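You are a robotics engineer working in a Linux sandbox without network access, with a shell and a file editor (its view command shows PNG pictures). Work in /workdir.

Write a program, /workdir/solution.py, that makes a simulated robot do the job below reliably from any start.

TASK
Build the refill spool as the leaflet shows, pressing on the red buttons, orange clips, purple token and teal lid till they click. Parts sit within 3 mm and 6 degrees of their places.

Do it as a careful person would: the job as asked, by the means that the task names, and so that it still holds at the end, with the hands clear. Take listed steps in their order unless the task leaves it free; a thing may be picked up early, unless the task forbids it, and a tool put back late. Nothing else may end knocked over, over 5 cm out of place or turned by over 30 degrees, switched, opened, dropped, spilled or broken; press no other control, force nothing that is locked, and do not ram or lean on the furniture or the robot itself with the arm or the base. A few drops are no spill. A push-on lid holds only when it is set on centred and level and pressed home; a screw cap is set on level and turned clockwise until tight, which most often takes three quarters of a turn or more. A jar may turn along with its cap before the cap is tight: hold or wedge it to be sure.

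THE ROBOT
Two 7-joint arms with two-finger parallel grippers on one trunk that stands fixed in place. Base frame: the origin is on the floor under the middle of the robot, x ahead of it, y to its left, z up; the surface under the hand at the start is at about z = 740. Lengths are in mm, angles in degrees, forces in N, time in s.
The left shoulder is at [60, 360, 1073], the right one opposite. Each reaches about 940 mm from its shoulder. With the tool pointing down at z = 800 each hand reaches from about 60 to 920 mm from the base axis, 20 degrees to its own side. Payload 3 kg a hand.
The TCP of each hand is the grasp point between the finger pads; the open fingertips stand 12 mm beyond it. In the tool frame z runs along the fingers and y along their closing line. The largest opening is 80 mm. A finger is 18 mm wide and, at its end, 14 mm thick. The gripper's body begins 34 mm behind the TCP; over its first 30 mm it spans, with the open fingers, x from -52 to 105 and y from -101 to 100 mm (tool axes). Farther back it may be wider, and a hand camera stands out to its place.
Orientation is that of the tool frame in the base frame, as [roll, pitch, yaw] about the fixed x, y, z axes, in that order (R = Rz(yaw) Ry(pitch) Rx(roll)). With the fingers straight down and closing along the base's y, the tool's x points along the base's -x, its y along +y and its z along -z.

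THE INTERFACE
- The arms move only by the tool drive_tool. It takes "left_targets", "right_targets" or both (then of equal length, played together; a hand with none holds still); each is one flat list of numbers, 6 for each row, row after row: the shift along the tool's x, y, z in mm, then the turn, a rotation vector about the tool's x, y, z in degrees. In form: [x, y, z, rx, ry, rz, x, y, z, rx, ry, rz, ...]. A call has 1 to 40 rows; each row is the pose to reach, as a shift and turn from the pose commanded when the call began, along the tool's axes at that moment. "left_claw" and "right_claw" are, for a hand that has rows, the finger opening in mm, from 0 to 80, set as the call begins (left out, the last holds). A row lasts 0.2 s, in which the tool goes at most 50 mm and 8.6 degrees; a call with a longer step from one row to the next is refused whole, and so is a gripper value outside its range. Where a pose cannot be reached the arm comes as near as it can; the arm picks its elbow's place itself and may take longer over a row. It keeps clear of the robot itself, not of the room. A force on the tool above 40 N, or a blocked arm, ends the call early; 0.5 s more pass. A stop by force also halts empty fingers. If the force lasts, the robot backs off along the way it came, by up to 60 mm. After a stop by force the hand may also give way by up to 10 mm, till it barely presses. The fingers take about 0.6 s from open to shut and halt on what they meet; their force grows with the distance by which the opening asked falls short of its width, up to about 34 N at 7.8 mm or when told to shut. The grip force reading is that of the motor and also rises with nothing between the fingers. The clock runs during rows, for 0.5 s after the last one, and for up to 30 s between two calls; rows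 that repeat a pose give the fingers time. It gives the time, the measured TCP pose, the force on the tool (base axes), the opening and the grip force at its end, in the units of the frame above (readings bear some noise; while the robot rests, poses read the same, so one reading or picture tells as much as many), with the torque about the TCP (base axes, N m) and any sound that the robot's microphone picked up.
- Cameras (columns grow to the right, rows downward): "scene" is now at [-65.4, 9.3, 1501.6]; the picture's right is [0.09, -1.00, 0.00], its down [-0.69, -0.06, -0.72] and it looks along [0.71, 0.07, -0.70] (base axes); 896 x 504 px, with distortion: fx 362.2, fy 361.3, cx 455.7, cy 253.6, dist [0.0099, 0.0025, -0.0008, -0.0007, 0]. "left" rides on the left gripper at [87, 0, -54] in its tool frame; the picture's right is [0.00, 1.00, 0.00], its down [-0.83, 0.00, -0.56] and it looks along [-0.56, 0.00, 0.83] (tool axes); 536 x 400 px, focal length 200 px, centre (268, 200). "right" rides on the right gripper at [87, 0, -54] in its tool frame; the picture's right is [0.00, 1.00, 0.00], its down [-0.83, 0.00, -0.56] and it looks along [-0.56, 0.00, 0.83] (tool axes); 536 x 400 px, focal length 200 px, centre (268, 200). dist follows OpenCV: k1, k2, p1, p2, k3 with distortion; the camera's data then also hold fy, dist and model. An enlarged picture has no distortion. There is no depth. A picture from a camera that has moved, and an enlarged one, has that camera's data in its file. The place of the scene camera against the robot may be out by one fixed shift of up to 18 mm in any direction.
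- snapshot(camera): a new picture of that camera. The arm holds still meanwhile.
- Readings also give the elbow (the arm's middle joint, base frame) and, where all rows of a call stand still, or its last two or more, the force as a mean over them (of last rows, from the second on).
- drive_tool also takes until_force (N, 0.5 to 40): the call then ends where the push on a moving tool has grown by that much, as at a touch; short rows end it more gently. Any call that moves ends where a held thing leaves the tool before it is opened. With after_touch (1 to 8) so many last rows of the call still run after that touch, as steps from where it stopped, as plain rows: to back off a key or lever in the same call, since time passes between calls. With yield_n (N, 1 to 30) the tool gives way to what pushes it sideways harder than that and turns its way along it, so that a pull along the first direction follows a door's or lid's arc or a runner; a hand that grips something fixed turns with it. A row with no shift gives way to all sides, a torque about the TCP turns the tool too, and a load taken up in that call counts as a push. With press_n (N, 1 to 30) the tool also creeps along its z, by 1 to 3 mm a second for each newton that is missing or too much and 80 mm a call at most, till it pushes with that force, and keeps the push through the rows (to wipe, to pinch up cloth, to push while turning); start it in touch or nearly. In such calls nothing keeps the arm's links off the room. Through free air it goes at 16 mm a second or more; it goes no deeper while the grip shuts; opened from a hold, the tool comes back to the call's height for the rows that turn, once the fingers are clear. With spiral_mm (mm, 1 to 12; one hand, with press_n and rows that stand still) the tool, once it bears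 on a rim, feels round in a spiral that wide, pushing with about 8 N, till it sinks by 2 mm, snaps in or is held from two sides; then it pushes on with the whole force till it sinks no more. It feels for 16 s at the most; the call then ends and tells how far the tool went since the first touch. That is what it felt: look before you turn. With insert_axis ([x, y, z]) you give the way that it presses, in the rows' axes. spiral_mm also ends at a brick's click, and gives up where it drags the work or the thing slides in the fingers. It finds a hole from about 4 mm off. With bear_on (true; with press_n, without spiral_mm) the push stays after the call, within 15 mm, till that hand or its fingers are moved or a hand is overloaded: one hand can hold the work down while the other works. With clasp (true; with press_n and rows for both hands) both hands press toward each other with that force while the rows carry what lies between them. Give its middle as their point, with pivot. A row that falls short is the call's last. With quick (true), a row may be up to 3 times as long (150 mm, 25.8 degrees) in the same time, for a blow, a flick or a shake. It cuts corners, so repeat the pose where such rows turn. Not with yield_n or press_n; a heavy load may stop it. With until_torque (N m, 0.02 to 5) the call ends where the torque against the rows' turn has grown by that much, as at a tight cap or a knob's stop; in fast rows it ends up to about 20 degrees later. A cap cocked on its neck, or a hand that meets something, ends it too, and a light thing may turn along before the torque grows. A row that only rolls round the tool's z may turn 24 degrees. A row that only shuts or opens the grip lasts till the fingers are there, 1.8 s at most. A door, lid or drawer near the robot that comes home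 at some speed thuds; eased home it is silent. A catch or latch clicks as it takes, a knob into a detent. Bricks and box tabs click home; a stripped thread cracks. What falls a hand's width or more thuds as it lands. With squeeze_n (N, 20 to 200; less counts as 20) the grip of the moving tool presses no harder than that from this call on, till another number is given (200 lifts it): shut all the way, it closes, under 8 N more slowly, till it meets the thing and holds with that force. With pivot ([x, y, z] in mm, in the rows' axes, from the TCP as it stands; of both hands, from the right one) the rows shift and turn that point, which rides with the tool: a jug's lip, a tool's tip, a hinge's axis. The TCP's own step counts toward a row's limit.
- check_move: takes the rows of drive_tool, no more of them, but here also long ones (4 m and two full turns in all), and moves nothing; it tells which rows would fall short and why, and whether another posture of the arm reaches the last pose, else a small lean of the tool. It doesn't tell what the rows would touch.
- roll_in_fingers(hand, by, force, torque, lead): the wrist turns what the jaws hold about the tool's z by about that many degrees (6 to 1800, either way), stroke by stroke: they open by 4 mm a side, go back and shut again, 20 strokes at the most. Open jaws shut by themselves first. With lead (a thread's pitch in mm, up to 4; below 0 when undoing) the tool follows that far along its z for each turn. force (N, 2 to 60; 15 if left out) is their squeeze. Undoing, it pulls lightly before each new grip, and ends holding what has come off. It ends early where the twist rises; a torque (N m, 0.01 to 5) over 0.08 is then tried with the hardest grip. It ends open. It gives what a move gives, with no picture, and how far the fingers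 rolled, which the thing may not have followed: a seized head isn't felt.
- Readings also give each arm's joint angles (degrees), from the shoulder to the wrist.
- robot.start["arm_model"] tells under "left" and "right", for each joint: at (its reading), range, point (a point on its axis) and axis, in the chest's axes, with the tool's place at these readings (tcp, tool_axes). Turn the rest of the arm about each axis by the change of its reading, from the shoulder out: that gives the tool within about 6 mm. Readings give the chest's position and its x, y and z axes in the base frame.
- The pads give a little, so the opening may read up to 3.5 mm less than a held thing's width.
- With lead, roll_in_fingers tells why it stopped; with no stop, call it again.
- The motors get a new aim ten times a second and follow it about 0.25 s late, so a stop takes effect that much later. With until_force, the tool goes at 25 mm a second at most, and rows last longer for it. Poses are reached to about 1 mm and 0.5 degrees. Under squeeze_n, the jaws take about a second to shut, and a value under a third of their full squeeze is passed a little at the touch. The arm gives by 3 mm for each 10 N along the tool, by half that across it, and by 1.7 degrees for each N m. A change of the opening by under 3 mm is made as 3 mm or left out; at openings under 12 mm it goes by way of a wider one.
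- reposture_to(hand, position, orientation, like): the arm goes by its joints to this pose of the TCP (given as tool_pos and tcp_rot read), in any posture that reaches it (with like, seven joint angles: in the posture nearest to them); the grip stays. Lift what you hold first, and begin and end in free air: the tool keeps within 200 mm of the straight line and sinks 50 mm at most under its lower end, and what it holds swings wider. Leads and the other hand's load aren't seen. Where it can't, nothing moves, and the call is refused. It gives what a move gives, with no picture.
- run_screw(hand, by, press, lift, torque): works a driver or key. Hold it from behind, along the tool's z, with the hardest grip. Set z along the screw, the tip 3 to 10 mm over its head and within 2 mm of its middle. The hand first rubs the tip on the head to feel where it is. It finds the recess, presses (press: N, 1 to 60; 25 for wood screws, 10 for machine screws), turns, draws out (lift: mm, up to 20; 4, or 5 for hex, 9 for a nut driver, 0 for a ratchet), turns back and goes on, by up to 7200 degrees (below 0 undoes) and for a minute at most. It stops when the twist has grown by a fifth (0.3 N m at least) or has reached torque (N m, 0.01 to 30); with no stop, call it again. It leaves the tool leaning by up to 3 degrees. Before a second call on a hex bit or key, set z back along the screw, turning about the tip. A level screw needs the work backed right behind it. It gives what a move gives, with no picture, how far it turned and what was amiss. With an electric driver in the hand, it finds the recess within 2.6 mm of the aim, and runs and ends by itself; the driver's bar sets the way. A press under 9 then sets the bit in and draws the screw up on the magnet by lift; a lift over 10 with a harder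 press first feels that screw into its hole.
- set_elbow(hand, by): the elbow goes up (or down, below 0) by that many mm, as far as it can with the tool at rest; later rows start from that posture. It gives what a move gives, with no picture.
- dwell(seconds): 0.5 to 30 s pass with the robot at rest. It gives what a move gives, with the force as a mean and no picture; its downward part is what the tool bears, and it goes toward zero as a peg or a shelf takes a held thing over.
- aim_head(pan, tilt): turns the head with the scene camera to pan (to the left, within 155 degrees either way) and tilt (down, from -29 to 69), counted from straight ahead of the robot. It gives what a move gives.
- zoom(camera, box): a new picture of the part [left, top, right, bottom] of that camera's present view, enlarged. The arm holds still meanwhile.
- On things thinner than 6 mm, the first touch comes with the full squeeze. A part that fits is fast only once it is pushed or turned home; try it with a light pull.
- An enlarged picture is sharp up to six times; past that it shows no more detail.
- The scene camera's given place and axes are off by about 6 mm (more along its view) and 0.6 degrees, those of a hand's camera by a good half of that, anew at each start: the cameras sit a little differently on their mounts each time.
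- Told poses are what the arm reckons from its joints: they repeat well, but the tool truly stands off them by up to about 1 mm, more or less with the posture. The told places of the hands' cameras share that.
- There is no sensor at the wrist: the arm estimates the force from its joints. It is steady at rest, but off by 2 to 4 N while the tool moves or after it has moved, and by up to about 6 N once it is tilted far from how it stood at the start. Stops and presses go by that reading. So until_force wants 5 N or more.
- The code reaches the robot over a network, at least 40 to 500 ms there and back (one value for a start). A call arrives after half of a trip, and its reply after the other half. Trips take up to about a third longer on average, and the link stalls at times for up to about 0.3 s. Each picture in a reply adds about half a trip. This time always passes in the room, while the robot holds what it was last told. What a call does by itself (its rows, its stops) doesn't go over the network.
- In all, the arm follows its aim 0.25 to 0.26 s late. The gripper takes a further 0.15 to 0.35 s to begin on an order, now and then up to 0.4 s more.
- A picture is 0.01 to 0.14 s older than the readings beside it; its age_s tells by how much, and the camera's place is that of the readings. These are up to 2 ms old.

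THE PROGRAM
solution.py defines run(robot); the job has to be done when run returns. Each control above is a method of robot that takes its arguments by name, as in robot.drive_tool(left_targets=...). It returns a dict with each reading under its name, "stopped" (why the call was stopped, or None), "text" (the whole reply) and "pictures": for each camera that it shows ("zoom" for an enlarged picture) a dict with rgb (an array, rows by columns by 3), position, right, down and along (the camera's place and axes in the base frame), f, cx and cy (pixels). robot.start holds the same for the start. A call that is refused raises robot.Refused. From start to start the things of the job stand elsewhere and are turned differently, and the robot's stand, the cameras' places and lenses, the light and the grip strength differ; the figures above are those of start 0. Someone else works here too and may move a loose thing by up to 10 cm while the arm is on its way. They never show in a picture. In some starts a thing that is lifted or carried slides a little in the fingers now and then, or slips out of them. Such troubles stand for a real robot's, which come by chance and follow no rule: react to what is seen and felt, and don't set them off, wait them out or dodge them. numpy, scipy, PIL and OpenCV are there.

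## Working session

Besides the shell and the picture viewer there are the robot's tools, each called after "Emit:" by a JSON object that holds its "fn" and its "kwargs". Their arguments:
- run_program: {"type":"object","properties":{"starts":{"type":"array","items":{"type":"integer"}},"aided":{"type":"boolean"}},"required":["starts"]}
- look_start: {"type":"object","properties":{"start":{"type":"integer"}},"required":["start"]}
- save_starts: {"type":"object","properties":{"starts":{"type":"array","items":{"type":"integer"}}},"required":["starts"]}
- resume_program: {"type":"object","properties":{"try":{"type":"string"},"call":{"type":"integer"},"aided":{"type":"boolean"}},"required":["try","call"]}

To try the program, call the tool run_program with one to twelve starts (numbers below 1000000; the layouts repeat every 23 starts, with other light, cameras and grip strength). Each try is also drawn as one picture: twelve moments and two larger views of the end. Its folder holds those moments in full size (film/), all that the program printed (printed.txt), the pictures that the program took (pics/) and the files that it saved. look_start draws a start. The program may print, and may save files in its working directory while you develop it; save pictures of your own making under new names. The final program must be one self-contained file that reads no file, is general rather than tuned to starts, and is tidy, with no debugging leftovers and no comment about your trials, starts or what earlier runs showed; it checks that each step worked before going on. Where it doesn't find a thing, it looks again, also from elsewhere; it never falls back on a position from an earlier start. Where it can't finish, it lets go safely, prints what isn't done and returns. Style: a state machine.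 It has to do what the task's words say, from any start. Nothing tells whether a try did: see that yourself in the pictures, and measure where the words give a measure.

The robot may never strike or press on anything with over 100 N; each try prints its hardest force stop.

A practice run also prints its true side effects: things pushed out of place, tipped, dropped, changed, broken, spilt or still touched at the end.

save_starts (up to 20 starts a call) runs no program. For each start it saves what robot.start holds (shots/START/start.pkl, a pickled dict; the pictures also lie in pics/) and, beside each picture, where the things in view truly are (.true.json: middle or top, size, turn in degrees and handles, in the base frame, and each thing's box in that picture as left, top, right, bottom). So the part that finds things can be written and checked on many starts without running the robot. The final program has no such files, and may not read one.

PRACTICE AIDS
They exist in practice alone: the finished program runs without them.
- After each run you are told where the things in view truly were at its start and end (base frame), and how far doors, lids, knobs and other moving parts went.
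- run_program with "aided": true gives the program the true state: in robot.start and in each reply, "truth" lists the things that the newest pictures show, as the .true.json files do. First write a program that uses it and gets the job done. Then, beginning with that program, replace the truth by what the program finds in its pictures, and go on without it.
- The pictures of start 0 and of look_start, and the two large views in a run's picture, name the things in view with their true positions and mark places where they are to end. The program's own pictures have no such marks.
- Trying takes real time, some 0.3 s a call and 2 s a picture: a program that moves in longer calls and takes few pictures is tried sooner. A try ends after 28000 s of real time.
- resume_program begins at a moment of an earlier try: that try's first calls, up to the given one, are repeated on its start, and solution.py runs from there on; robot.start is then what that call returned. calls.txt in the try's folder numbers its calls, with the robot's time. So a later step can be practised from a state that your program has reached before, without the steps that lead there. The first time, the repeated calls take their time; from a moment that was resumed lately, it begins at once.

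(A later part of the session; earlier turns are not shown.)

```bash
cd /workdir && cat src/30_vision.py
```

```text
# ---------------------------------------------------------------- seeing

HUES = {"table": (213, 14), "red": (0, 11), "orange": (27, 14), "teal": (176, 18),
        "purple": (279, 26)}
# How far a fit may take each number of a pose from its guess.
UPRIGHT = vec(10, 10, 0, 20, 0, 0)
FLOATING = vec(30, 30, 30, 20, 0, 0)
TUMBLED = vec(30, 30, 30, 20, 20, 20)


def camera_axes(picture):
    axes = np.column_stack([picture["right"], picture["down"], picture["along"]])
    return Rotation.from_matrix(axes).as_matrix()


class View:
    """A picture and its camera. Pixels that are known to show something else can be hidden."""

    def __init__(self, picture, mount):
        self.rgb = cv2.GaussianBlur(picture["rgb"].astype(np.float32), (0, 0), 0.9)
        self.focal, self.centre = picture["f"], vec(picture["cx"], picture["cy"]) - 0.5
        self.told = np.array(picture["position"], float), camera_axes(picture)
        self.clear = np.ones(self.rgb.shape[:2], np.uint8)
        self.screens = np.empty((0, 4))     # upright cylinders that may stand before a part
        self.masks = {}
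        self.remount(mount)

    def remount(self, mount):
        """Shift and turn the camera off its told pose, along its own axes."""
        position, axes = self.told
        self.position, self.axes = position + axes @ mount[:3], axes @ turn(mount[3:6])

    def reframe(self, origin, axes):
        """From now on, take points in another frame."""
        self.position, self.axes = (self.position - origin) @ axes, axes.T @ self.axes

    def project(self, points):
        seen = (points - self.position) @ self.axes
        return self.focal * seen[..., :2] / np.maximum(seen[..., 2:], 5) + self.centre

    def on_level(self, pixels, z):
        rays = np.c_[(pixels - self.centre) / self.focal, np.ones(len(pixels))] @ self.axes.T
        return self.position + rays * ((z - self.position[2]) / np.minimum(rays[:, 2:], -1e-3))

    def pixels_per_mm(self, point):
        return self.focal / norm(point - self.position)

    def paint(self, image, solid, value, margin):
        hull = cv2.convexHull(np.round(self.project(solid)).astype(np.int32))
        cv2.fillConvexPoly(image, hull, value)
        cv2.polylines(image, [hull], True, value, 2 * margin + 1)

    def hide(self, solids, margin=1):
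        for solid in solids:
            self.paint(self.clear, solid, 0, margin)

    def mask(self, *colours):
        if not self.masks:
            hue, saturation, value = cv2.split(cv2.cvtColor(self.rgb / 255, cv2.COLOR_RGB2HSV))
            chroma = saturation * value
            vivid = (saturation > 0.28) & (chroma > 0.07)
            plain = {name: vivid & (abs(wrap(hue - middle)) < half)
                     for name, (middle, half) in HUES.items()}
            light = np.median(value[plain["table"]]) if plain["table"].any() else 0.5
            plain["dark"] = (value < 0.5 * light) & (chroma < 0.16 * light)
            plain["white"] = ~vivid & (value > 0.6 * light)
            plain["table"] &= ~plain["dark"]
            self.masks = {(name,): mask.astype(np.uint8) for name, mask in plain.items()}
        if colours not in self.masks:
            self.masks[colours] = np.max([self.masks[name,] for name in colours], axis=0)
        return self.masks[colours]


def mosaic(tiles, mount):
    """One view out of several enlarged pictures of the scene camera."""
    focal = max(tile["f"] for tile in tiles)
    corners = np.array([(corner - vec(tile["cx"], tile["cy"])) * focal / tile["f"]
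                        for tile in tiles for corner in ((0, 0), tile["rgb"].shape[1::-1])])
    centre = -corners.min(0) - 0.5
    size = tuple(int(side) for side in np.ptp(corners, axis=0))
    rgb = np.zeros((size[1], size[0], 3), np.uint8)
    covered = np.zeros(rgb.shape[:2], np.uint8)
    for tile in tiles:
        scale = focal / tile["f"]
        shift = centre - scale * vec(tile["cx"] - 0.5, tile["cy"] - 0.5)
        warp = np.c_[scale * np.eye(2), shift]
        cv2.warpAffine(tile["rgb"], warp, size, rgb, borderMode=cv2.BORDER_TRANSPARENT)
        covered |= cv2.warpAffine(np.ones(tile["rgb"].shape[:2], np.uint8), warp, size)
    cx, cy = centre + 0.5
    view = View(tiles[0] | {"rgb": rgb, "f": focal, "cx": cx, "cy": cy}, mount)
    view.clear &= covered
    return view


def zoom_box(picture, points):
    """The box of a camera's whole picture that holds these points, with the picture's shape."""
    seen = (points - picture["position"]) @ camera_axes(picture)
    pixels = picture["f"] * seen[:, :2] / np.maximum(seen[:, 2:], 5) + (picture["cx"], picture["cy"])
    size = vec(*picture["rgb"].shape[1::-1])
    low, high = np.clip(pixels.min(0), 0, size), np.clip(pixels.max(0), 0, size)
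    half = size / 2 * max(((high - low) / size).max(), 1 / 6)
    middle = np.clip((low + high) / 2, half, size - half)
    return [int(round(side)) for side in np.r_[middle - half, middle + half]]


def lookup(image, pixels):
    """The image's values at an array of rows by columns by (u, v); 0 outside the picture."""
    if not pixels.size:
        return np.zeros(pixels.shape[:2] + image.shape[2:], image.dtype)
    how = cv2.INTER_NEAREST if image.dtype == np.uint8 else cv2.INTER_LINEAR
    return cv2.remap(image, pixels.astype(np.float32), None, how)


def silhouette(view, kind, at, count):
    """Points of the part's own frame along its outline in the view, and the outward normals."""
    rims = []
    for solid in kind.solids:
        pixels = view.project(place(solid, at))
        order = cv2.convexHull(pixels.astype(np.float32), returnPoints=False)[:, 0]
        order = np.append(order, order[0])
        sides = np.diff(pixels[order], axis=0)
        normals = sides[:, ::-1] * (1, -1) / np.maximum(norm(sides), 1e-6)[:, None]
        rims.append((solid[order], pixels[order], normals, np.r_[0, np.cumsum(norm(sides))]))
    spacing = max(rim[3][-1] for rim in rims) / count
    points, outward = [], []
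    for corners, _, normals, run in rims:
        stations = np.arange(spacing / 2, run[-1], spacing)
        own = np.column_stack([np.interp(stations, run, axis) for axis in corners.T])
        normal = normals[np.searchsorted(run, stations) - 1]
        beyond = view.project(place(own, at)) + 0.5 * normal
        free = np.ones(len(own), bool)
        for _, pixels, walls, _ in rims:
            free &= (beyond @ walls.T - (pixels[:-1] * walls).sum(1)).max(1) > 0
        points.append(own[free])
        outward.append(normal[free])
    return np.vstack(points), np.vstack(outward)


def screened(points, eye, columns):
    """Which of the points lie behind upright cylinders, seen from the eye."""
    ray = (eye - points)[:, None]
    toward = columns[:, :2] - points[:, None, :2]
    above = columns[:, 3] - points[:, 2:]
    nearest = (toward * ray[..., :2]).sum(2) / np.maximum(norm(ray[..., :2]) ** 2, 1e-6)
    nearest = np.clip(nearest, 0, above / ray[..., 2])
    return ((norm(toward - nearest[..., None] * ray[..., :2]) < columns[:, 2]) & (above > 1)).any(1)


def edges(view, kind, at):
    """The part's edges in the view: points of its own frame, normals in the picture, tints."""
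    own_eye = (view.position - at[:3]) @ attitude(at)
    points, _, facing, _ = np.split(kind.marks, 4, axis=1)
    shown = ((own_eye - points) * facing).sum(1) > 0.1 * norm(own_eye - points)
    on_top = shown & (facing[:, 2] > 0)
    shown[on_top] = ~screened(points[on_top], own_eye, np.array(kind.columns, float))
    points, outward, facing, tints = np.split(kind.marks[shown], 4, axis=1)
    along = view.project(place(points + 0.01 * np.cross(facing, outward), at))
    along -= view.project(place(points, at))
    normals = along[:, ::-1] * (-1, 1) / np.maximum(norm(along), 1e-9)[:, None]
    if kind.outline:
        rim, rim_normals = silhouette(view, kind, at, 90)
        points, normals = np.vstack([points, rim]), np.vstack([normals, rim_normals])
        tints = np.vstack([tints, np.tile(TINTS[kind.outline], (len(rim), 1))])
    shown = ~screened(place(points, at), view.position, view.screens)
    return points[shown], normals[shown], tints[shown]


def edge_scores(view, kind, at, shifts, step):
    """How well the part's edges show in the view, for each of the shifts from this pose."""
    points, normals, tints = edges(view, kind, at)
    pixels = view.project(place(points, at) + shifts[:, None])
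    aside = normals * max(1.2, 0.8 * step * view.pixels_per_mm(at[:3]))
    inner, outer = pixels - aside, pixels + aside
    rise = ((lookup(view.rgb, inner) - lookup(view.rgb, outer)) * tints).sum(2)
    return share(np.clip(rise, 0, 1), lookup(view.clear, inner) & lookup(view.clear, outer))


def patch_scores(view, kind, at, shifts, step):
    """How well the part's outline bounds its colours against the table, for each shift."""
    points, normals = silhouette(view, kind, at, 40)
    pixels = view.project(place(points, at) + shifts[:, None])
    aside = normals * max(1.5, 0.8 * step * view.pixels_per_mm(at[:3]))
    inner, outer = pixels - aside, pixels + aside
    fits = lookup(view.mask(*kind.colours), inner) & lookup(view.mask("table"), outer)
    return share(fits, lookup(view.clear, inner) & lookup(view.clear, outer))


def share(good, clear):
    """The good share of the samples in each row, where a hidden one counts a quarter."""
    return (good * clear).sum(-1) / np.maximum((0.25 + 0.75 * clear).sum(-1), 1)


def search(view, kind, around, reach, step, turns=(0,), scores=edge_scores):
    """The best score and pose on a grid of shifts and turns."""
    line = np.arange(-(reach // step), reach // step + 1) * step
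    shifts = block(line, line, [0])
    best = 0, around
    for yaw in turns:
        at = around + pose(0, 0, 0, yaw)
        score = scores(view, kind, at, shifts, step)
        if score.max() > best[0]:
            best = score.max(), at + pose(*shifts[score.argmax()])
    return best


class Match:
    """Where the edges of a part show in a view, looked for within reach pixels of a pose."""

    def __init__(self, view, kind, at, reach):
        points, normals, tints = edges(view, kind, at)
        pixels = view.project(place(points, at))
        offsets = np.arange(-np.ceil(reach) - 2, np.ceil(reach) + 3)
        path = pixels[:, None] + normals[:, None] * offsets[:, None]
        level = (lookup(view.rgb, path) * tints[:, None]).sum(2)
        fall = level[:, :-2] - level[:, 2:]
        peaks = (fall[:, 1:-1] >= fall[:, :-2]) & (fall[:, 1:-1] > fall[:, 2:])
        nearness = np.exp(-0.5 * (offsets[2:-2] / reach) ** 2)
        index = (peaks * fall[:, 1:-1] * nearness).argmax(1)
        row = np.arange(len(points))
        before, peak, after = (fall[row, index + k] for k in range(3))
        offset = offsets[index + 2] + (after - before) / np.maximum(
            2 * (2 * peak - before - after), 1e-6)
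        self.view = view
        self.clear = lookup(view.clear, path).all(1)
        self.good = self.clear & peaks[row, index] & (peak > 0.2)
        self.points, self.normals = points[self.good], normals[self.good]
        self.pixels = (pixels + normals * offset[:, None])[self.good]

    def misses(self, at):
        return ((self.view.project(place(self.points, at)) - self.pixels) * self.normals).sum(1)

    def hits(self, at):
        near = self.good.copy()
        near[near] = abs(self.misses(at)) < max(1, 0.4 * self.view.pixels_per_mm(at[:3]))
        return near

    def quality(self, at):
        return share(self.hits(at), self.clear)


def refine(views, kind, at, slack, spread):
    """The quality and pose of the best fit to the edges, starting up to slack mm off."""
    prior = at
    spread = np.array(spread, float) * (1, 1, 1, kind.symmetry > 0, 1, 1)
    scale = views[0].pixels_per_mm(at[:3])
    for reach in (slack, slack / 2, slack / 4, 0.4, 0.4):
        reach = max(reach * scale, 2)
        matches = [Match(view, kind, at, reach) for view in views]
        at = adjust(lambda at: np.concatenate([match.misses(at) for match in matches]),
                    at, prior, spread, reach / 4)
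    return np.mean([match.quality(at) for match in matches]), at


def locate(view, kind, around, reach, spread=UPRIGHT, swing=12):
    """The quality and pose of the best fit within reach and swing of a guess."""
    turns = range(-swing, swing + 1, 6) if kind.oblong else (0,)
    at = search(view, kind, around, reach, np.clip(reach / 10, 1.5, 4), turns)[1]
    if kind.symmetry and not kind.oblong:
        at = refine([view], kind, at, 5, spread * (1, 1, 1, 0, 1, 1))[1]
        at = search(view, kind, at, 0, 1.5, range(-swing, swing + 1, 2))[1]
    return refine([view], kind, at, 2.5, spread)


def orient(view, kind, at, spread=UPRIGHT):
    """The best fit close to a place, whichever way round the part is."""
    period, swing = (180, 18) if kind.oblong else (90, 46)
    fits = [locate(view, kind, at + pose(0, 0, 0, yaw), 8, spread, swing)
            for yaw in range(0, kind.symmetry or 1, period)]
    return max(fits, key=lambda fit: fit[0])


def detect(view, kind, count, table, spread=UPRIGHT):
    """Up to count parts of a kind that stand on the table, the likeliest first."""
    cell, step = 60, 3
    turns = range(0, kind.symmetry, 15) if kind.oblong else (0,)
    beside_table = cv2.dilate(view.mask("table"), np.ones((13, 13)))
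    rows, columns = np.nonzero(view.mask(kind.colours[0]) & view.clear & beside_table)
    spots = view.on_level(np.c_[columns, rows], table + kind.height / 2)[:, :2]
    spots = spots[((spots > WORK_AREA[0]) & (spots < WORK_AREA[1])).all(1)]
    cells, sizes = np.unique(np.round(spots / cell) * cell, axis=0, return_counts=True)
    cells = [pose(*spot, table) for spot, size in zip(cells, sizes)
             if size > 15 * view.pixels_per_mm(vec(*spot, table))]

    def best_in(spot):
        return search(view, kind, spot, 0.7 * cell, step, turns, patch_scores)

    best, found = [best_in(spot) for spot in cells], []
    while best and len(found) < count:
        score, at = max(best, key=lambda fit: fit[0])
        if score < 0.45:
            break
        found.append(Part(kind, orient(view, kind, at, spread)[1]))
        view.hide(Part(kind, at).solids() + found[-1].solids())
        best = [best_in(spot) if norm((fit[1] - at)[:2]) < 2 * kind.radius + cell else fit
                for spot, fit in zip(cells, best)]
    return found


def unexplained(view, colours, known, near):
    """The mask of some colours, less what the known parts account for."""
    mask = np.zeros_like(view.clear)
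    for colour in colours:
        explained = np.zeros_like(mask)
        for part in known:
            for solid in part.solids():
                view.paint(explained, solid, int(part.kind.colours[0] == colour), 2)
        mask |= view.mask(colour) & view.clear & ~explained
    speck = np.ones((int(2 * view.pixels_per_mm(near)) + 1,) * 2)
    return cv2.morphologyEx(mask, cv2.MORPH_OPEN, speck)


def patch_middle(view, mask, kind, near):
    """The middle of the patch of a mask that could be a part at about that point, if there is one."""
    pixels, middle, scale = np.argwhere(mask)[:, ::-1], view.project(near), view.pixels_per_mm(near)
    for _ in range(4):
        patch = pixels[norm(pixels - middle) < (kind.span + 8) * scale]
        if len(patch) < 0.2 * kind.radius * kind.height * scale ** 2:
            return None
        middle = patch.mean(0)
    return middle


def triangulate(views, pixels, near):
    """The point that is seen at these pixels; with too few of them it stays close to near."""
    def misses(point):
        return np.concatenate([view.project(point) - pixel
                               for view, pixel in zip(views, pixels) if pixel is not None])

    return adjust(misses, near, near, (30, 30, 30), 30)


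def resting_poses(views, kind, middle):
    """Fits of a part with about that middle, in the likeliest ways that it can lie or lean."""
    step = max(kind.radius, kind.height / 2) / 4
    shifts = step * block(*[(-1, 0, 1)] * 3)
    rough = []
    for tilt in (0, 15, 35, 60, 90) + (() if kind.reversible else (135, 180)):
        for way in range(0, 360, 30) if tilt % 180 else [0]:
            turns = range(0, kind.symmetry, 90 if 40 < tilt < 180 else 30) if kind.oblong else [0]
            for yaw in turns:
                at = vec(0, 0, 0, way + yaw, *(tilt * heading(way))[:2])
                at[:3] = middle - place(kind.middle, at)
                scores = sum(edge_scores(view, kind, at, shifts, step) for view in views)
                rough.append((scores.max(), at + pose(*shifts[scores.argmax()])))
    rough.sort(key=lambda fit: -fit[0])
    fits = sorted((refine(views, kind, at, 1.5 * step, TUMBLED) for _, at in rough[:24]),
                  key=lambda fit: -fit[0])
    for _, at in fits[:4] if kind.symmetry and not kind.oblong else ():
        at = search(views[0], kind, at, 0, 1.5, range(0, kind.symmetry, 2))[1]
        fits.append(refine(views, kind, at, 2.5, TUMBLED))
    return fits


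def evidence(views, kind, at):
    """The points of a part's edges that show where a pose has them, less half of those that don't."""
    matches = [Match(view, kind, at, 2) for view in views]
    return sum(1.5 * match.hits(at).sum() - 0.5 * match.clear.sum() for match in matches)


def sighting(view, part, reach):
    """The part's edges in the view of a camera that is not calibrated yet, and its seeming pose."""
    quality, at = max((locate(view, part.kind, part.at + pose(0, 0, rise), reach, FLOATING)
                       for rise in (0, -12, 12)), key=lambda fit: fit[0])
    if quality < 0.5:
        raise Setback(f"the {part.kind.name} is not where it was seen")
    return Match(view, part.kind, at, 2), at


def calibrate(sightings, mount, spread, pose_spread):
    """The camera's mount that best explains pairs of a match and its part, and how well it does.

    The parts' poses are adjusted along with it, within pose_spread.
    """
    parts = list(dict.fromkeys(part for _, part in sightings))
    prior = np.concatenate([mount] + [part.at for part in parts])
    spread = np.concatenate([spread] + [pose_spread] * len(parts))

    def misses(values):
        for part, at in zip(parts, values[6:].reshape(-1, 6)):
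            part.at = at.copy()
        for match, _ in sightings:
            match.view.remount(values)
        return np.concatenate([match.misses(part.at) for match, part in sightings])

    values = prior
    for scale in (30, 8, 2, 0.5):
        values = adjust(misses, values, prior, spread, scale)
    misses(values)
    return values[:6], min(match.quality(part.at) for match, part in sightings)
```

```bash
cd /workdir && cat src/40_arm.py
```

```text
# ---------------------------------------------------------------- the arms

FINGER_TIP = 12.0        # how far the fingertips stand beyond the TCP
FULL_STRETCH = 708.0     # shoulder to wrist, a little short of a straight elbow
UTMOST_STRETCH = 717.0   # the same, for fetching a part that lies far out
YAW_RANGE = 145.0        # either way from the middle of the last joint's range
REST_POSTURE = [-12, -27, -20, 156, -12, 50, -22]
HAND_CAMERA = {"position": vec(87, 0, -54), "right": (0, 1, 0), "down": (-0.83, 0, -0.56),
               "along": (-0.56, 0, 0.83), "f": 200, "cx": 268, "cy": 200,
               "rgb": np.empty((400, 536))}
HAND_BODY = np.vstack([
    block(np.linspace(-20, 20, 6), np.linspace(-101, 101, 26), [-34]),
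    block((-31, 31), np.linspace(-101, 101, 26), (-45, -65, -85, -105)),
    block((-55, -42), (-17, 0, 17), (-44, -64)),
    block(np.linspace(72, 107, 5), (-15, 0, 15), [-46]),
    block([112], (-25, 0, 25), [-62]), block([100], (-25, 0, 25), [-80]),
    ring(50, -120, 24), ring(50, -160, 24)])


def stance(point, yaw, lean=0.0):
    """A pose of the tool: the TCP, the way that its camera faces from there, and its lean."""
    return vec(*point, yaw, lean)


def raised(at, by):
    return at + by * np.eye(len(at))[2]


def looking_at(point, yaw, height):
    """The stance that looks down on a point from the side toward yaw."""
    return stance(point + height * UP + (0.68 * (height + 54) - 87) * heading(yaw), yaw)


def finger_points(opening):
    near = opening / 2
    one = np.vstack([block((-9, 0, 9), near + vec(0, 7, 14), (FINGER_TIP, -5)),
                     block((-11, 0, 11), near + vec(20, 25), (-20, -30))])
    return one, one * (1, -1, 1)


def hand_points(at, opening):
    return np.vstack([HAND_BODY, *finger_points(opening)]) @ tool_axes(*at[3:]).T + at[:3]


def eye(at):
    """Where the hand's camera is at a stance."""
    return at[:3] + tool_axes(*at[3:]) @ HAND_CAMERA["position"]


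def rise_over(points, columns, margin=0):
    """How far the points have to rise to be over all the columns that are within margin."""
    aside = norm(points[:, None, :2] - columns[:, :2]) - columns[:, 2]
    return (columns[:, 3] - points[:, None, 2])[aside < margin].max(initial=-np.inf)


def gaps(points, columns):
    """How far the points stay from upright cylinders, below 0 inside one."""
    aside = norm(points[:, None, :2] - columns[:, :2]) - columns[:, 2]
    return np.maximum(aside, points[:, None, 2] - columns[:, 3])


class Arm:
    def __init__(self, robot, side):
        self.robot, self.side = robot, side
        sign = 1 if side == "left" else -1
        self.shoulder = vec(60, 360 * sign, 1073)
        self.middle_yaw = 180 - 45 * sign
        self.rest = stance((380, 550 * sign, 1000), 180)
        self.mount = np.zeros(6)
        self.clicked = self.slipped = self.stuck = False
        self.read(robot.start)
        self.aim = self.point.copy(), self.axes
        self.goal = self.unwound(stance(self.point, self.yaw))

    def read(self, reply):
        self.point = np.array(reply[self.side + "_tool_pos"], float)
        self.axes = Rotation.from_euler("xyz", reply[self.side + "_tcp_rot"], degrees=True).as_matrix()
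        self.yaw = bearing(self.axes[:, 1]) + 90
        self.elbow = np.array(reply[self.side + "_elbow"], float)
        self.flipped = abs(reply[self.side + "_joint angles"][4]) > 100
        self.width = reply[self.side + "_width"]
        self.grips = self.width > 1.5 and reply[self.side + "_gripper_force"] > 5
        self.clicked |= "snap" in reply.get("heard", "")

    def wrist(self, at):
        """The middle of the wrist at a stance."""
        along = tool_axes(*at[3:])[:, 2]
        flange = at[:3] - 207 * along
        outward = flange - self.shoulder
        outward -= along * (outward @ along)
        return flange - 88 * outward / norm(outward)

    def stretch(self, at):
        return norm(self.wrist(at) - self.shoulder)

    def twist(self, at):
        return wrap(at[3] - self.middle_yaw - bearing(at[:3] - self.shoulder))

    def unwound(self, at):
        yaw = self.middle_yaw + bearing(at[:3] - self.shoulder) + self.twist(at)
        return stance(at[:3], yaw, at[4])

    def reaches(self, at):
        limit = UTMOST_STRETCH if at[4] > 35 else FULL_STRETCH
        return self.stretch(at) <= limit and abs(self.twist(at)) <= YAW_RANGE

    def drawn_in(self, at, stretch=FULL_STRETCH - 5):
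        """The stance, moved level toward the shoulder as far as it takes to be within stretch."""
        at = at.copy()
        while self.stretch(at) > stretch:
            at[:3] -= 4 * heading(bearing(at[:3] - self.shoulder))
        return at

    def clearance(self, at, opening, columns):
        """The least gap between the hand, with its wrist, and the columns."""
        columns = columns[norm(columns[:, :2] - at[:2]) - columns[:, 2] < 150 + 4 * abs(at[4])]
        return min(gaps(hand_points(at, opening), columns).min(initial=99),
                   gaps(self.wrist(at)[None], columns).min(initial=199) - 70)

    def drive(self, stances, opening=None, **options):
        """Run through the stances, one a row. Tells why the call was stopped, if it was."""
        point, axes = self.aim
        rows = [np.r_[(at[:3] - point) @ axes, turn_between(axes, tool_axes(*at[3:]))]
                for at in stances]
        options[self.side + "_targets"] = [float(value) for value in np.concatenate(rows)]
        if opening is not None:
            options[self.side + "_claw"] = float(np.clip(opening, 0, 80))
        reply = self.robot.drive_tool(**options)
        self.read(reply)
        self.goal = stances[-1].copy()
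        if reply["stopped"]:
            self.goal[2] = self.point[2]
        self.aim = self.goal[:3].copy(), tool_axes(*self.goal[3:])
        self.slipped = "left the tool" in (reply["stopped"] or "")
        if self.slipped:
            raise Setback(f"a part has slipped out of the {self.side} hand")
        return reply["stopped"]

    def settle(self):
        """In free air the tool stands where it is aimed, bar the joints' friction."""
        point, axes = self.aim
        miss, twist = self.point - point, turn_between(axes, self.axes)
        self.stuck = norm(miss) > 10 or norm(twist) > 4
        if self.stuck:
            raise Setback(f"the {self.side} hand did not get where it was sent")
        self.aim = (point + miss * np.where(abs(miss) > 1.6, 1, 0.3),
                    axes @ turn(twist * np.where(abs(twist) > 1, 1, 0.1)))

    def follow(self, stances, opening=None, step=45):
        """Move through free air, by way of the stances."""
        way = np.array([stance(self.aim[0], *self.goal[3:]), *stances])
        legs = np.diff(way, axis=0)
        run = np.r_[0, np.cumsum(np.maximum(norm(legs[:, :3]) / step, norm(legs[:, 3:]) / 7.5))]
        count = int(np.ceil(run[-1]))
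        stations = np.r_[(np.arange(count) + 0.5) / max(count, 1), 1, 1, 1] * run[-1]
        rows = np.column_stack([np.interp(stations, run, axis) for axis in way.T])
        for first in range(0, len(rows), 40):
            stopped = self.drive(rows[first:first + 40], opening)
            if stopped:
                raise Setback(f"the {self.side} hand was stopped: {stopped}")
        self.settle()

    def go(self, at, opening=None, step=45):
        self.follow([self.unwound(at)], opening, step)

    def resume(self):
        """Take up the measured pose after a move that ended somewhere else."""
        lean = bearing((-self.axes[2, 2], self.axes[:, 2] @ heading(self.yaw)))
        self.goal = self.unwound(stance(self.point, self.yaw, lean))
        self.aim = self.point.copy(), self.axes

    def rise_to(self, height):
        if self.goal[2] < height - 3:
            self.go(raised(self.goal, height - self.goal[2]))

    def travel(self, at, height, opening=None):
        """Go up to the height, across, and down; the hand turns well short of the table's back."""
        over = raised(at, max(0, height - at[2]))
        self.rise_to(height)
        if abs(self.unwound(at)[3] - self.goal[3]) + abs(at[4] - self.goal[4]) > 20:
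            for end in (self.goal, over):
                outward = (end[:3] - self.shoulder) * (1, 1, 0)
                if norm(outward) > 790:
                    self.go(stance(end[:3] - outward * (1 - 770 / norm(outward)), end[3]))
        self.go(over, opening)
        if at[2] < height:
            self.go(at)

    def park(self, height):
        """Go out of the scene camera's view, by the joints if they have got into a bad posture."""
        if norm((self.goal - self.rest)[:3]) > 5 and not (self.stuck or self.flipped):
            self.travel(self.rest, height)
        if self.stuck or self.flipped or abs(self.elbow[1] - self.shoulder[1]) > 35:
            with suppress(Setback):
                self.rise_to(height)
            self.read(self.robot.reposture_to(hand=self.side, position=self.rest[:3].tolist(),
                                              orientation=[180, 0, 180], like=REST_POSTURE))
            self.resume()
            self.stuck = False

    def feel_round(self, radius):
        """Search in a spiral, pressing lightly, until what is under the hand sinks in."""
        self.drive([self.goal], press_n=10, spiral_mm=radius)
        self.resume()

    def push(self, force):
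        """Press down on what the hand touches with that force, and ease off."""
        at = self.goal.copy()
        self.drive([raised(at, -depth) for depth in np.arange(2, 31, 2)], until_force=force)
        self.drive([raised(at, self.point[2] - at[2])])

    def set_fingers(self, opening):
        """Open or shut the fingers, and tell them once more if a stop has halted them."""
        for _ in range(2):
            if not self.drive([stance(self.aim[0], *self.goal[3:])], opening):
                break
            self.resume()

    def lower(self, z, force=8, step=4):
        """Feel straight down to z. Tells whether the hand met something."""
        at = self.goal.copy()
        for attempt in range(4):
            before = self.point[2]
            count = int(np.clip(np.ceil((self.aim[0][2] - z) / step), 1, 40))
            levels = np.linspace(self.aim[0][2], z, count + 1)[1:]
            if not self.drive([raised(at, level - at[2]) for level in levels], until_force=force):
                return False
            if attempt and before - self.point[2] < 1:
                break
            step = min(step, 2)
        return True

    def picture(self, points):
        """An enlarged view of the points from the hand's camera, with the fingers hidden."""
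        box = zoom_box(HAND_CAMERA, (points - self.point) @ self.axes)
        view = View(self.robot.zoom(camera=self.side, box=box)["pictures"]["zoom"], self.mount)
        view.hide([finger @ self.axes.T + self.point for finger in finger_points(self.width)], 4)
        return view
```

```bash
cd /workdir && cat src/50_bench.py
```

```text
# ---------------------------------------------------------------- the bench and the plans

LARGEST_FIRST = (COLLAR, COIL, SLEEVE, LID, CARTRIDGE, BUTTON, TOKEN, CLIP, STAVE)
FIT_LEANS = (0, 6, -6)
MOVE_LEANS = (0, 10, 20, 30, 40, 45, 50)


@dataclass(eq=False)
class Move:
    """One part to take somewhere: to a seat on the spool, or else to a spot on the table."""
    part: Part
    arm: Arm
    grip: Grip
    lean: float
    goal: np.ndarray
    seat: Part = None
    cost: float = 0
    pitch: float = 0          # how much further the hand leans at the goal, to stand the part up
    spare: float = 16         # how much wider than the part the fingers open to take it

    def opening(self, spare=None):
        return min(80, self.grip.width + (spare or self.spare))

    def stance_at(self, at):
        """The tool's pose when it holds the part at a pose."""
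        cos, sin, _ = heading(self.lean)
        yaw = at[3] + self.grip.yaw
        tips = place(vec(self.grip.x, self.grip.y, self.grip.tips), at)
        return stance(tips + spin(yaw) @ (-7 * sin, 0, FINGER_TIP * cos + 9 * abs(sin)), yaw, self.lean)

    def load(self, held):
        """The corners of the part in the frame of the tool, from its pose in the hand."""
        return place(self.part.kind.corners, held) @ tool_axes(0, self.lean)

    def landing(self, held):
        """The stance that rests the part at the goal, and how far it has to sink by itself there."""
        at = stance((0, 0, 0), self.goal[3] - held[3], self.lean + self.pitch)
        load = self.load(held) @ tool_axes(*at[3:]).T
        bottom = load[:, 2].min()
        short = max(0, bottom + 1.5 - hand_points(at, self.grip.width)[:, 2].min())
        middle = (load.min(0) + load.max(0)) / 2
        return at + stance(self.goal[:3] - (*middle[:2], bottom - short), 0), short


class Bench:
    """What is known of the table and the things on it."""

    def __init__(self, arms):
        self.arms = arms
        self.table = 740.0
        self.border = None                  # the table top's outline
        self.others = np.empty((0, 4))      # columns of things that are no parts, like the leaflet
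        self.base = None
        self.loose = []
        self.missing = None                 # the part that is on its way, or whose place is in doubt
        self.fitted = []                    # these two in the frame of the post flange
        self.seats = [Part(kind, seat.copy()) for kind, seats in LEAFLET for seat in seats]
        self.avoid = []                     # (arm, yaw) of stances that came to nothing

    def spool(self):
        """The parts of the spool, in the base frame."""
        return [self.base] + [self.seated(seat) for seat in self.fitted]

    def seated(self, seat):
        return Part(seat.kind, compose(self.base.at, seat.at))

    def seats_for(self, kind):
        return [seat for seat in self.seats if seat.kind is kind]

    def of_kind(self, kind):
        return [part for part in self.loose if part.kind is kind]

    def stands(self, part):
        return part.tilt() < 5 and abs(part.at[2] - self.table) < 2.5

    def strays(self):
        """The loose parts that are toppled, or lie on something else."""
        return [part for part in self.loose if not self.stands(part)]

    def find_flanges(self, view):
        flanges = detect(view, BASE, 2, self.table, FLOATING)
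        if len(flanges) < 2:
            raise Setback("the two flanges are not both in sight")
        view.clear[:] = 1
        fits = [orient(view, COLLAR, flange.at, FLOATING) for flange in flanges]
        collar = int(fits[1][0] > fits[0][0])
        flanges[collar] = Part(COLLAR, fits[collar][1])
        for flange in flanges:
            flange.at[:2] = view.on_level(view.project(flange.at[None, :3]), self.table)[0, :2]
            flange.at[2] = self.table
        self.base, self.loose = flanges[1 - collar], [flanges[collar]]
        self.base.at[3] = wrap(self.base.at[3] + 90, 90) - 90

    def find_spool(self, view, reach):
        kind = assembly(self.fitted)
        quality, at = locate(view, kind, self.base.at, 8)
        if quality < 0.4:
            quality, at = orient(view, kind, search(view, kind, self.base.at, reach, 4)[1])
        if quality < 0.4:
            raise Setback("the spool is not in sight")
        if norm((at - self.base.at)[:4]) > 4:
            self.base.at = at

    def take_stock(self, view):
        """Bring the loose parts up to date; one that is out of sight is taken to have stayed."""
        for part in self.spool() + self.strays():
            view.hide(part.solids(), 2)
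        for kind in LARGEST_FIRST:
            unseen = []
            for part in filter(self.stands, self.of_kind(kind)):
                quality, at = refine([view], kind, part.at, 4, UPRIGHT)
                if quality > 0.6 and patch_scores(view, kind, at, np.zeros((1, 3)), 3)[0] > 0.5:
                    part.at = at
                    view.hide(part.solids())
                else:
                    unseen.append(part)
                    self.loose.remove(part)
            count = len(self.seats_for(kind)) - len(self.of_kind(kind))
            found = detect(view, kind, count, self.table) if count else []
            unseen = [old for old in unseen if all(norm((old.at - new.at)[:2]) > 15 for new in found)]
            self.loose += (found + unseen)[:count]

    def map_table(self, view):
        """Find the table's outline, and whatever stands on it that take_stock did not explain."""
        _, labels, stats, _ = cv2.connectedComponentsWithStats(view.mask("table"))
        top = (labels == 1 + stats[1:, cv2.CC_STAT_AREA].argmax()).astype(np.uint8)
        outline = cv2.convexHull(cv2.findNonZero(top))
        self.border = view.on_level(outline[:, 0], self.table)[:, :2].astype(np.float32)
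        rest = cv2.fillConvexPoly(np.zeros_like(top), outline, 1) & ~top & view.clear
        count, labels = cv2.connectedComponents(cv2.morphologyEx(rest, cv2.MORPH_OPEN, np.ones((9, 9))))
        self.others = np.empty((0, 4))
        for label in range(1, count):
            spots = view.on_level(np.argwhere(labels == label)[::7, ::-1], self.table)[:, :2]
            spots = np.unique(np.round(spots / 12) * 12, axis=0)
            top = self.table + min(np.ptp(spots, axis=0).max() + 12, 400)
            spots = spots[spots[:, 0] < WORK_AREA[1, 0] + 50]
            self.others = np.vstack([self.others, np.c_[spots, np.tile((8, top), (len(spots), 1))]])

    def spool_columns(self):
        return np.vstack([part.columns() for part in self.spool()])

    def top(self):
        """The table as a column."""
        return np.array([(0, 0, 1e4, self.table)])

    def obstacles(self, without=None):
        """Columns of everything on the table, with a margin on what is not known exactly."""
        loose = [part.columns() + (0, 0, 4, 1) for part in self.loose if part is not without]
        spool = [part.columns() for part in self.spool() if part is not without]
        return np.vstack([self.others, *loose, *spool])

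    def inside(self, point):
        """How far a point is inside the table's outline."""
        return cv2.pointPolygonTest(self.border, tuple(point[:2]), True)

    def free_spots(self, radius, obstacles):
        """Places on the table with room of that radius around them."""
        spots = block(*(np.arange(low, high, 15) for low, high in WORK_AREA.T), [self.table])
        spots = spots[gaps(spots, obstacles).min(1) > radius]
        return spots[[self.inside(spot) > radius for spot in spots]]

    def effort(self, arm, at, opening, obstacles):
        """How awkward a stance is; infinite where the hand can't be."""
        if not arm.reaches(at):
            return np.inf
        gap = arm.clearance(at, opening, obstacles)
        if gap < 1:
            return np.inf
        failures = sum(other is arm and abs(wrap(yaw - at[3])) < 35 for other, yaw in self.avoid)
        return (max(0, 10 - gap) / 3 + max(0, arm.stretch(at) - 670) / 15
                + (arm.twist(at) / 90) ** 2 + abs(at[4]) / 3 + 3 * failures)

    def handiest(self, points, yaws, obstacles):
        """The arm and the stance that put shut fingertips on one of the points most easily."""
        options = [(arm, stance(point + FINGER_TIP * UP, yaw))
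                   for arm, point, yaw in product(self.arms, points, yaws)]
        return min(options, key=lambda option: self.effort(*option, 0, obstacles)
                   + norm((option[1] - self.base.at[:5])[:2]) / 100)

    def vantages(self, point, height):
        """An arm and up to three stances of it that look at a point from different sides."""
        arm = min(self.arms, key=lambda arm: norm(point - arm.shoulder))
        obstacles, options, chosen = self.obstacles(), [], []
        for yaw in range(0, 360, 30):
            wanted = looking_at(point, yaw, height)
            at = arm.drawn_in(wanted)
            options.append((self.effort(arm, at, 80, obstacles) + norm(at - wanted) / 5
                            + 10 * screened(point[None], eye(at), obstacles)[0], at))
        for cost, at in sorted(options, key=lambda option: option[0]):
            if cost < np.inf and all(abs(wrap(at[3] - other[3])) > 70 for other in chosen):
                chosen.append(at)
        return arm, sorted(chosen[:3], key=arm.twist)

    def leads(self, view):
        """Points where the view shows the missing part's colour, those near its last place first."""
        kind, near = self.missing.kind, self.missing.middle()
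        mask = unexplained(view, kind.colours[:1], self.spool() + self.loose, near)
        columns = np.vstack([self.top(), self.spool_columns()])
        levels = columns[columns[:, 2] > 20]
        tall = self.others[self.others[:, 3] > self.table + 150]
        points = []
        for pixel in cv2.connectedComponentsWithStats(mask)[3][1:]:
            ray = np.vstack([view.on_level(pixel[None], self.table + z) for z in range(150, -1, -2)])
            point = ray[(gaps(ray, levels).min(1) < min(kind.radius, kind.height / 2)).argmax()]
            if (self.inside(point) > -5 and point[0] < WORK_AREA[1, 0]
                    and (gaps(point[None], tall) > 0).all()
                    and all(norm(point - other) > kind.span for other in points)
                    and patch_middle(view, mask, kind, point) is not None):
                points.append(point)
        return sorted(points, key=lambda point: norm((point - near)[:2]))[:3]

    def shield(self, view, kind):
        """Keep a fit of that kind of part off whatever stands before it or looks like it."""
        view.screens = self.spool_columns()
        for part in self.spool() + self.loose:
            view.hide(part.solids() if part.kind is kind else [])
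        if kind is CLIP:
            view.hide([place(CLIP_FRAME, self.seated(seat).at) for seat in self.seats_for(CLIP)])

    def recognise(self, views, point):
        """The missing part as it lies at about that point, if the views show it there."""
        kind, known = self.missing.kind, self.spool() + self.loose
        for view in views:
            self.shield(view, kind)
        seats = [self.seated(seat).at for seat in self.seats_for(kind)]
        fits = [refine(views, kind, raised(at, proud), 4, TUMBLED)
                for at, proud in product(seats, range(0, kind.entry + 1, 6))
                if norm((at[:3] - point)[:2]) < kind.span + 20]
        fits = [(quality, at) for quality, at in fits if self.seat_of(Part(kind, at))[1] < np.inf]
        for colours in {kind.colours[:1], kind.colours}:
            pixels = [patch_middle(view, unexplained(view, colours, known, point), kind, point)
                      for view in views]
            if any(pixel is not None for pixel in pixels):
                fits += resting_poses(views, kind, triangulate(views, pixels, point))
        poses = [at for quality, at in fits
                 if quality > 0.4 and place(kind.corners, at)[:, 2].min() > self.table - 4]
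        return Part(kind, max(poses, key=lambda at: evidence(views, kind, at))) if poses else None

    def seat_of(self, part):
        """The open seat nearest to a part, and how proud of it the part stands; infinite if off it."""
        kind = part.kind
        seat = min(self.seats_for(kind), key=lambda seat: norm((self.seated(seat).at - part.at)[:2]))
        off = relative_to(self.seated(seat).at, part.at)
        askew = abs(wrap(off[3], kind.symmetry)) if kind.oblong or kind.large else 0
        true = norm(off[:2]) < 3 and off[2] > -3 and max(askew, part.tilt()) < 5.5
        return seat, off[2] if true else np.inf

    def best_move(self, part, goal, leans, seat=None):
        """The easiest way to take a part to a goal, turned any way that comes to the same."""
        kind = part.kind
        obstacles = self.obstacles(without=part)
        turns = range(0, 360, kind.symmetry or 15) if seat else (0,)
        best, known = None, {}
        for arm, lean, grip in product(self.arms, leans, kind.grips if seat else kind.table_grips):
            move = Move(part, arm, grip, lean, goal, seat)
            start = move.stance_at(part.at)
            taking = grip.cost + self.effort(arm, start, move.opening(), obstacles)
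            if taking == np.inf:
                continue
            taking += 2 * screened(part.at[None, :3], eye(start), obstacles)[0]
            for yaw in turns:
                end = raised(move.stance_at(goal + pose(0, 0, 0, yaw)), kind.release if seat else 0)
                key = arm, grip.width, *np.round(arm.unwound(end))
                if key not in known:
                    known[key] = self.effort(arm, end, move.opening(10), obstacles)
                cost = taking + known[key] + abs(arm.unwound(end)[3] - arm.unwound(start)[3]) / 120
                if cost < (best.cost if best else np.inf):
                    best = Move(part, arm, grip, lean, goal + pose(0, 0, 0, yaw), seat, cost)
        return best

    def choose_landing(self, move, held):
        """Aim a move at the free spot nearby that suits the hand best. Tells whether there is one."""
        middle, obstacles = move.part.middle(), self.obstacles(without=move.part)
        spots = list(filter(self.at_ease, self.free_spots(move.part.kind.span + 25, obstacles)))
        spots.sort(key=lambda spot: norm(spot - middle) - gaps(spot[None], obstacles).min(initial=130))
        obstacles = np.vstack([obstacles + (0, 0, 10, 10), self.top()])
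        ends = []
        for spot, yaw in product(spots[:60:5], range(0, 360, 30)):
            move.goal = pose(*spot, yaw)
            end = move.landing(held)[0]
            ends.append((self.effort(move.arm, end, move.opening(), obstacles), move.goal))
        effort, move.goal = min(ends, key=lambda end: end[0], default=(np.inf, move.goal))
        return effort < np.inf

    def best_rescue(self, part, cramped=False):
        """A move that takes a stray part to a free spot, and stands it up as far as one grasp can."""
        obstacles = np.vstack([self.obstacles(without=part), self.top()])
        options = []
        for arm, grip, lean in product(self.arms, part.level_grips(cramped), range(-40, 56, 5)):
            move = Move(part, arm, grip, lean, part.at, spare=7 if cramped else 16)
            start = move.stance_at(part.at)
            held = relative_to(pose(*start[:4]), part.at)
            axis = attitude(held)[:, 2] @ tool_axes(0, lean)
            if axis[2] > -0.99 if part.kind.large else move.load(held)[:, 2].min() < -31:
                continue
            taking = grip.cost + self.effort(arm, start, move.opening(), obstacles)
            for end_lean in range(-40, 66, 5) if taking < np.inf else ():
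                move = replace(move, pitch=end_lean - lean)
                upright = np.clip(tool_axes(0, end_lean)[2] @ axis, -1, 1)
                tilt = np.degrees(np.arccos(abs(upright) if part.kind.reversible else upright))
                short = move.landing(held)[1]
                if short < 3:
                    options.append((taking + tilt + abs(end_lean) / 3 + short, move, held))
        for _, move, held in sorted(options, key=lambda option: option[0])[:40]:
            if self.choose_landing(move, held):
                return move
        return None if cramped else self.best_rescue(part, cramped=True)

    def passage(self, move, corners, at, things):
        """The height at which the tool takes its load through a stance, and how risky it is there."""
        load = corners @ tool_axes(*at[3:]).T
        low = raised(at, self.table + 15 - load[:, 2].min() - at[2])
        middle = (load.min(0) + load.max(0))[:2] / 2
        foot = vec(*at[:2] + middle, self.table + 15)
        near = things[norm(things[:, :2] - at[:2]) - things[:, 2] < 150]
        over = rise_over(foot[None], things, norm(load[:, :2] - middle).max()) + 15
        hand = rise_over(hand_points(low, move.grip.width), np.vstack([near, self.top()])) + 10
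        rise = max(over, hand, 0)
        brink = self.inside(foot) < 45 or norm((foot - self.base.at[:3])[:2]) < 36
        out_of_reach = not move.arm.reaches(raised(low, 40))
        return low[2] + min(rise, 140), 1 + rise / 40 + 4 * (over > 0) + 15 * brink + 100 * out_of_reach

    def route(self, move, held, end):
        """Stances that carry a held part to the end one: low, and round other things if it can."""
        start, end, corners = move.arm.goal, move.arm.unwound(end), move.load(held)
        things = self.obstacles(without=move.part)
        things[len(self.others):, 2] += 8
        shares = np.linspace(0, 1, 25)[:, None]
        aside = stance(heading(bearing(end - start) + 90), 0)
        options = []
        for bow, skew in product((0, 40, -40, 80, -80, 120, -120), (0, 30, -30)):
            detour = bow * np.sin(np.pi * shares) + skew * np.sin(2 * np.pi * shares)
            way = start + shares * (end - start) + detour * aside
            way[:, 2], risks = zip(*(self.passage(move, corners, at, things) for at in way))
            run = np.r_[0, np.cumsum(norm(np.diff(way[:, :2], axis=0)) + 0.1)]
            options.append((np.gradient(run) @ risks, way, run))
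        _, way, run = min(options, key=lambda option: option[0])
        way[[0, -1], 2] = np.maximum(way[[0, -1], 2], (start[2], end[2]))
        way[:, 2] = (way[:, 2] - np.maximum(abs(run - run[:, None]) - 20, 0)).max(1)
        return way

    def best_fit(self, parts, seats):
        """The easiest way to take one of the parts straight to one of the seats."""
        for leans in ((0,), FIT_LEANS):
            moves = [self.best_move(part, self.seated(seat).at, leans, seat)
                     for part in parts for seat in seats]
            if any(moves):
                return min(filter(None, moves), key=lambda move: move.cost)
        return None

    def best_step(self, kind):
        """A move that fits a part of a kind, or else one that makes way for that."""
        parts = self.of_kind(kind)
        move = self.best_fit(parts, self.seats_for(kind))
        if move:
            move.seat.at[3] = move.goal[3] - self.base.at[3]
        for part in parts:
            move = (move or self.best_shift(part, self.base.at) or self.best_clearing(part)
                    or self.best_rescue(part))
        return move

    def can_fit_from(self, part, at, site):
        """Whether a part could be taken from that pose to one of its seats, with the spool at site."""
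        trial = copy(self)
        moved = Part(part.kind, at)
        trial.base = Part(BASE, site)
        trial.loose = [other for other in self.loose if other is not part] + [moved]
        return bool(trial.best_fit([moved], trial.seats_for(part.kind)))

    def places_for(self, part, site, room, away_from):
        """Poses on the table that give a part room and keep it off the site, the nearest first."""
        kind = part.kind
        spots = self.free_spots(kind.radius + room, self.obstacles(without=part))
        keep_off = [(self.base.at, RIM + room), (site, RIM + max(kind.berth + 6, 1.6 * room)),
                    (part.at, 20 - kind.radius)]
        if away_from:
            keep_off.append((away_from.at, away_from.kind.radius + 50 + room))
        for at, distance in keep_off:
            spots = spots[norm(spots[:, :2] - at[:2]) > distance + kind.radius]
        turns = (0, 45, -45, 90, -90) if kind.oblong else (0,)
        places = [pose(*spot, part.at[3] + yaw)
                  for spot in spots if self.at_ease(spot, room) for yaw in turns]
        return sorted(places, key=lambda at: norm((at - part.at)[:3]) + abs(at[3] - part.at[3]) / 3)

    def best_shift(self, part, site, away_from=None):
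        """A move to a place nearby from where the part can be fitted, with the spool at site."""
        if not self.best_move(part, part.at, MOVE_LEANS):
            return None
        for room in (25, 6):
            goals, doubt = self.places_for(part, site, room, away_from), pose(1, 0, 0, 1) * room / 4
            for goal in goals[:30] + goals[30:900:10]:
                if all(self.can_fit_from(part, at, site) for at in (goal + doubt, goal - doubt)):
                    move = self.best_move(part, goal, MOVE_LEANS)
                    if move:
                        return move
        return None

    def at_ease(self, spot, spare=25):
        return any(arm.stretch(stance(spot + 30 * UP, 0)) < FULL_STRETCH - spare for arm in self.arms)

    def best_clearing(self, part):
        """A move that takes the tallest close neighbour away from a part that can't be got at."""
        close = [other for other in self.loose if other is not part
                 and gaps(part.at[None, :3], other.columns()).min() < part.kind.radius + 50]
        for other in sorted(close, key=lambda other: -other.kind.height):
            move = self.best_shift(other, self.base.at, away_from=part)
            if move:
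                return move
        return None

    def in_the_way(self, site):
        """The loose parts that would be under the spool there, or too near it to be taken."""
        return [part for part in self.loose
                if gaps(site[None, :3], part.columns()).min() < RIM + part.kind.berth]

    def best_site(self):
        """Where to build: each seat in reach of its part's arm, with little to clear away."""
        def trouble(site):
            far = 0
            for seat in self.seats:
                sides = {part.at[1] < -120 for part in self.of_kind(seat.kind)}
                arm = self.arms[sides == {True}]
                far += arm.stretch(stance(raised(compose(site, seat.at), 20)[:3], 0)) > FULL_STRETCH - 3
            moved = norm((site - self.base.at)[:4])
            return (2 * far + sum(0.5 + part.kind.radius / 10 for part in self.in_the_way(site))
                    + moved / 150 + (moved > 0))

        spots = self.free_spots(RIM + 12, np.vstack([self.others, [(0, 0, 0, 0)]]))
        spots = spots[norm(spots - self.base.at[:3]) < 160]
        yaws = self.base.at[3] + vec(0, -15, 15, 30)
        return min([self.base.at] + [pose(*spot, yaw) for spot in spots for yaw in yaws], key=trouble)
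```

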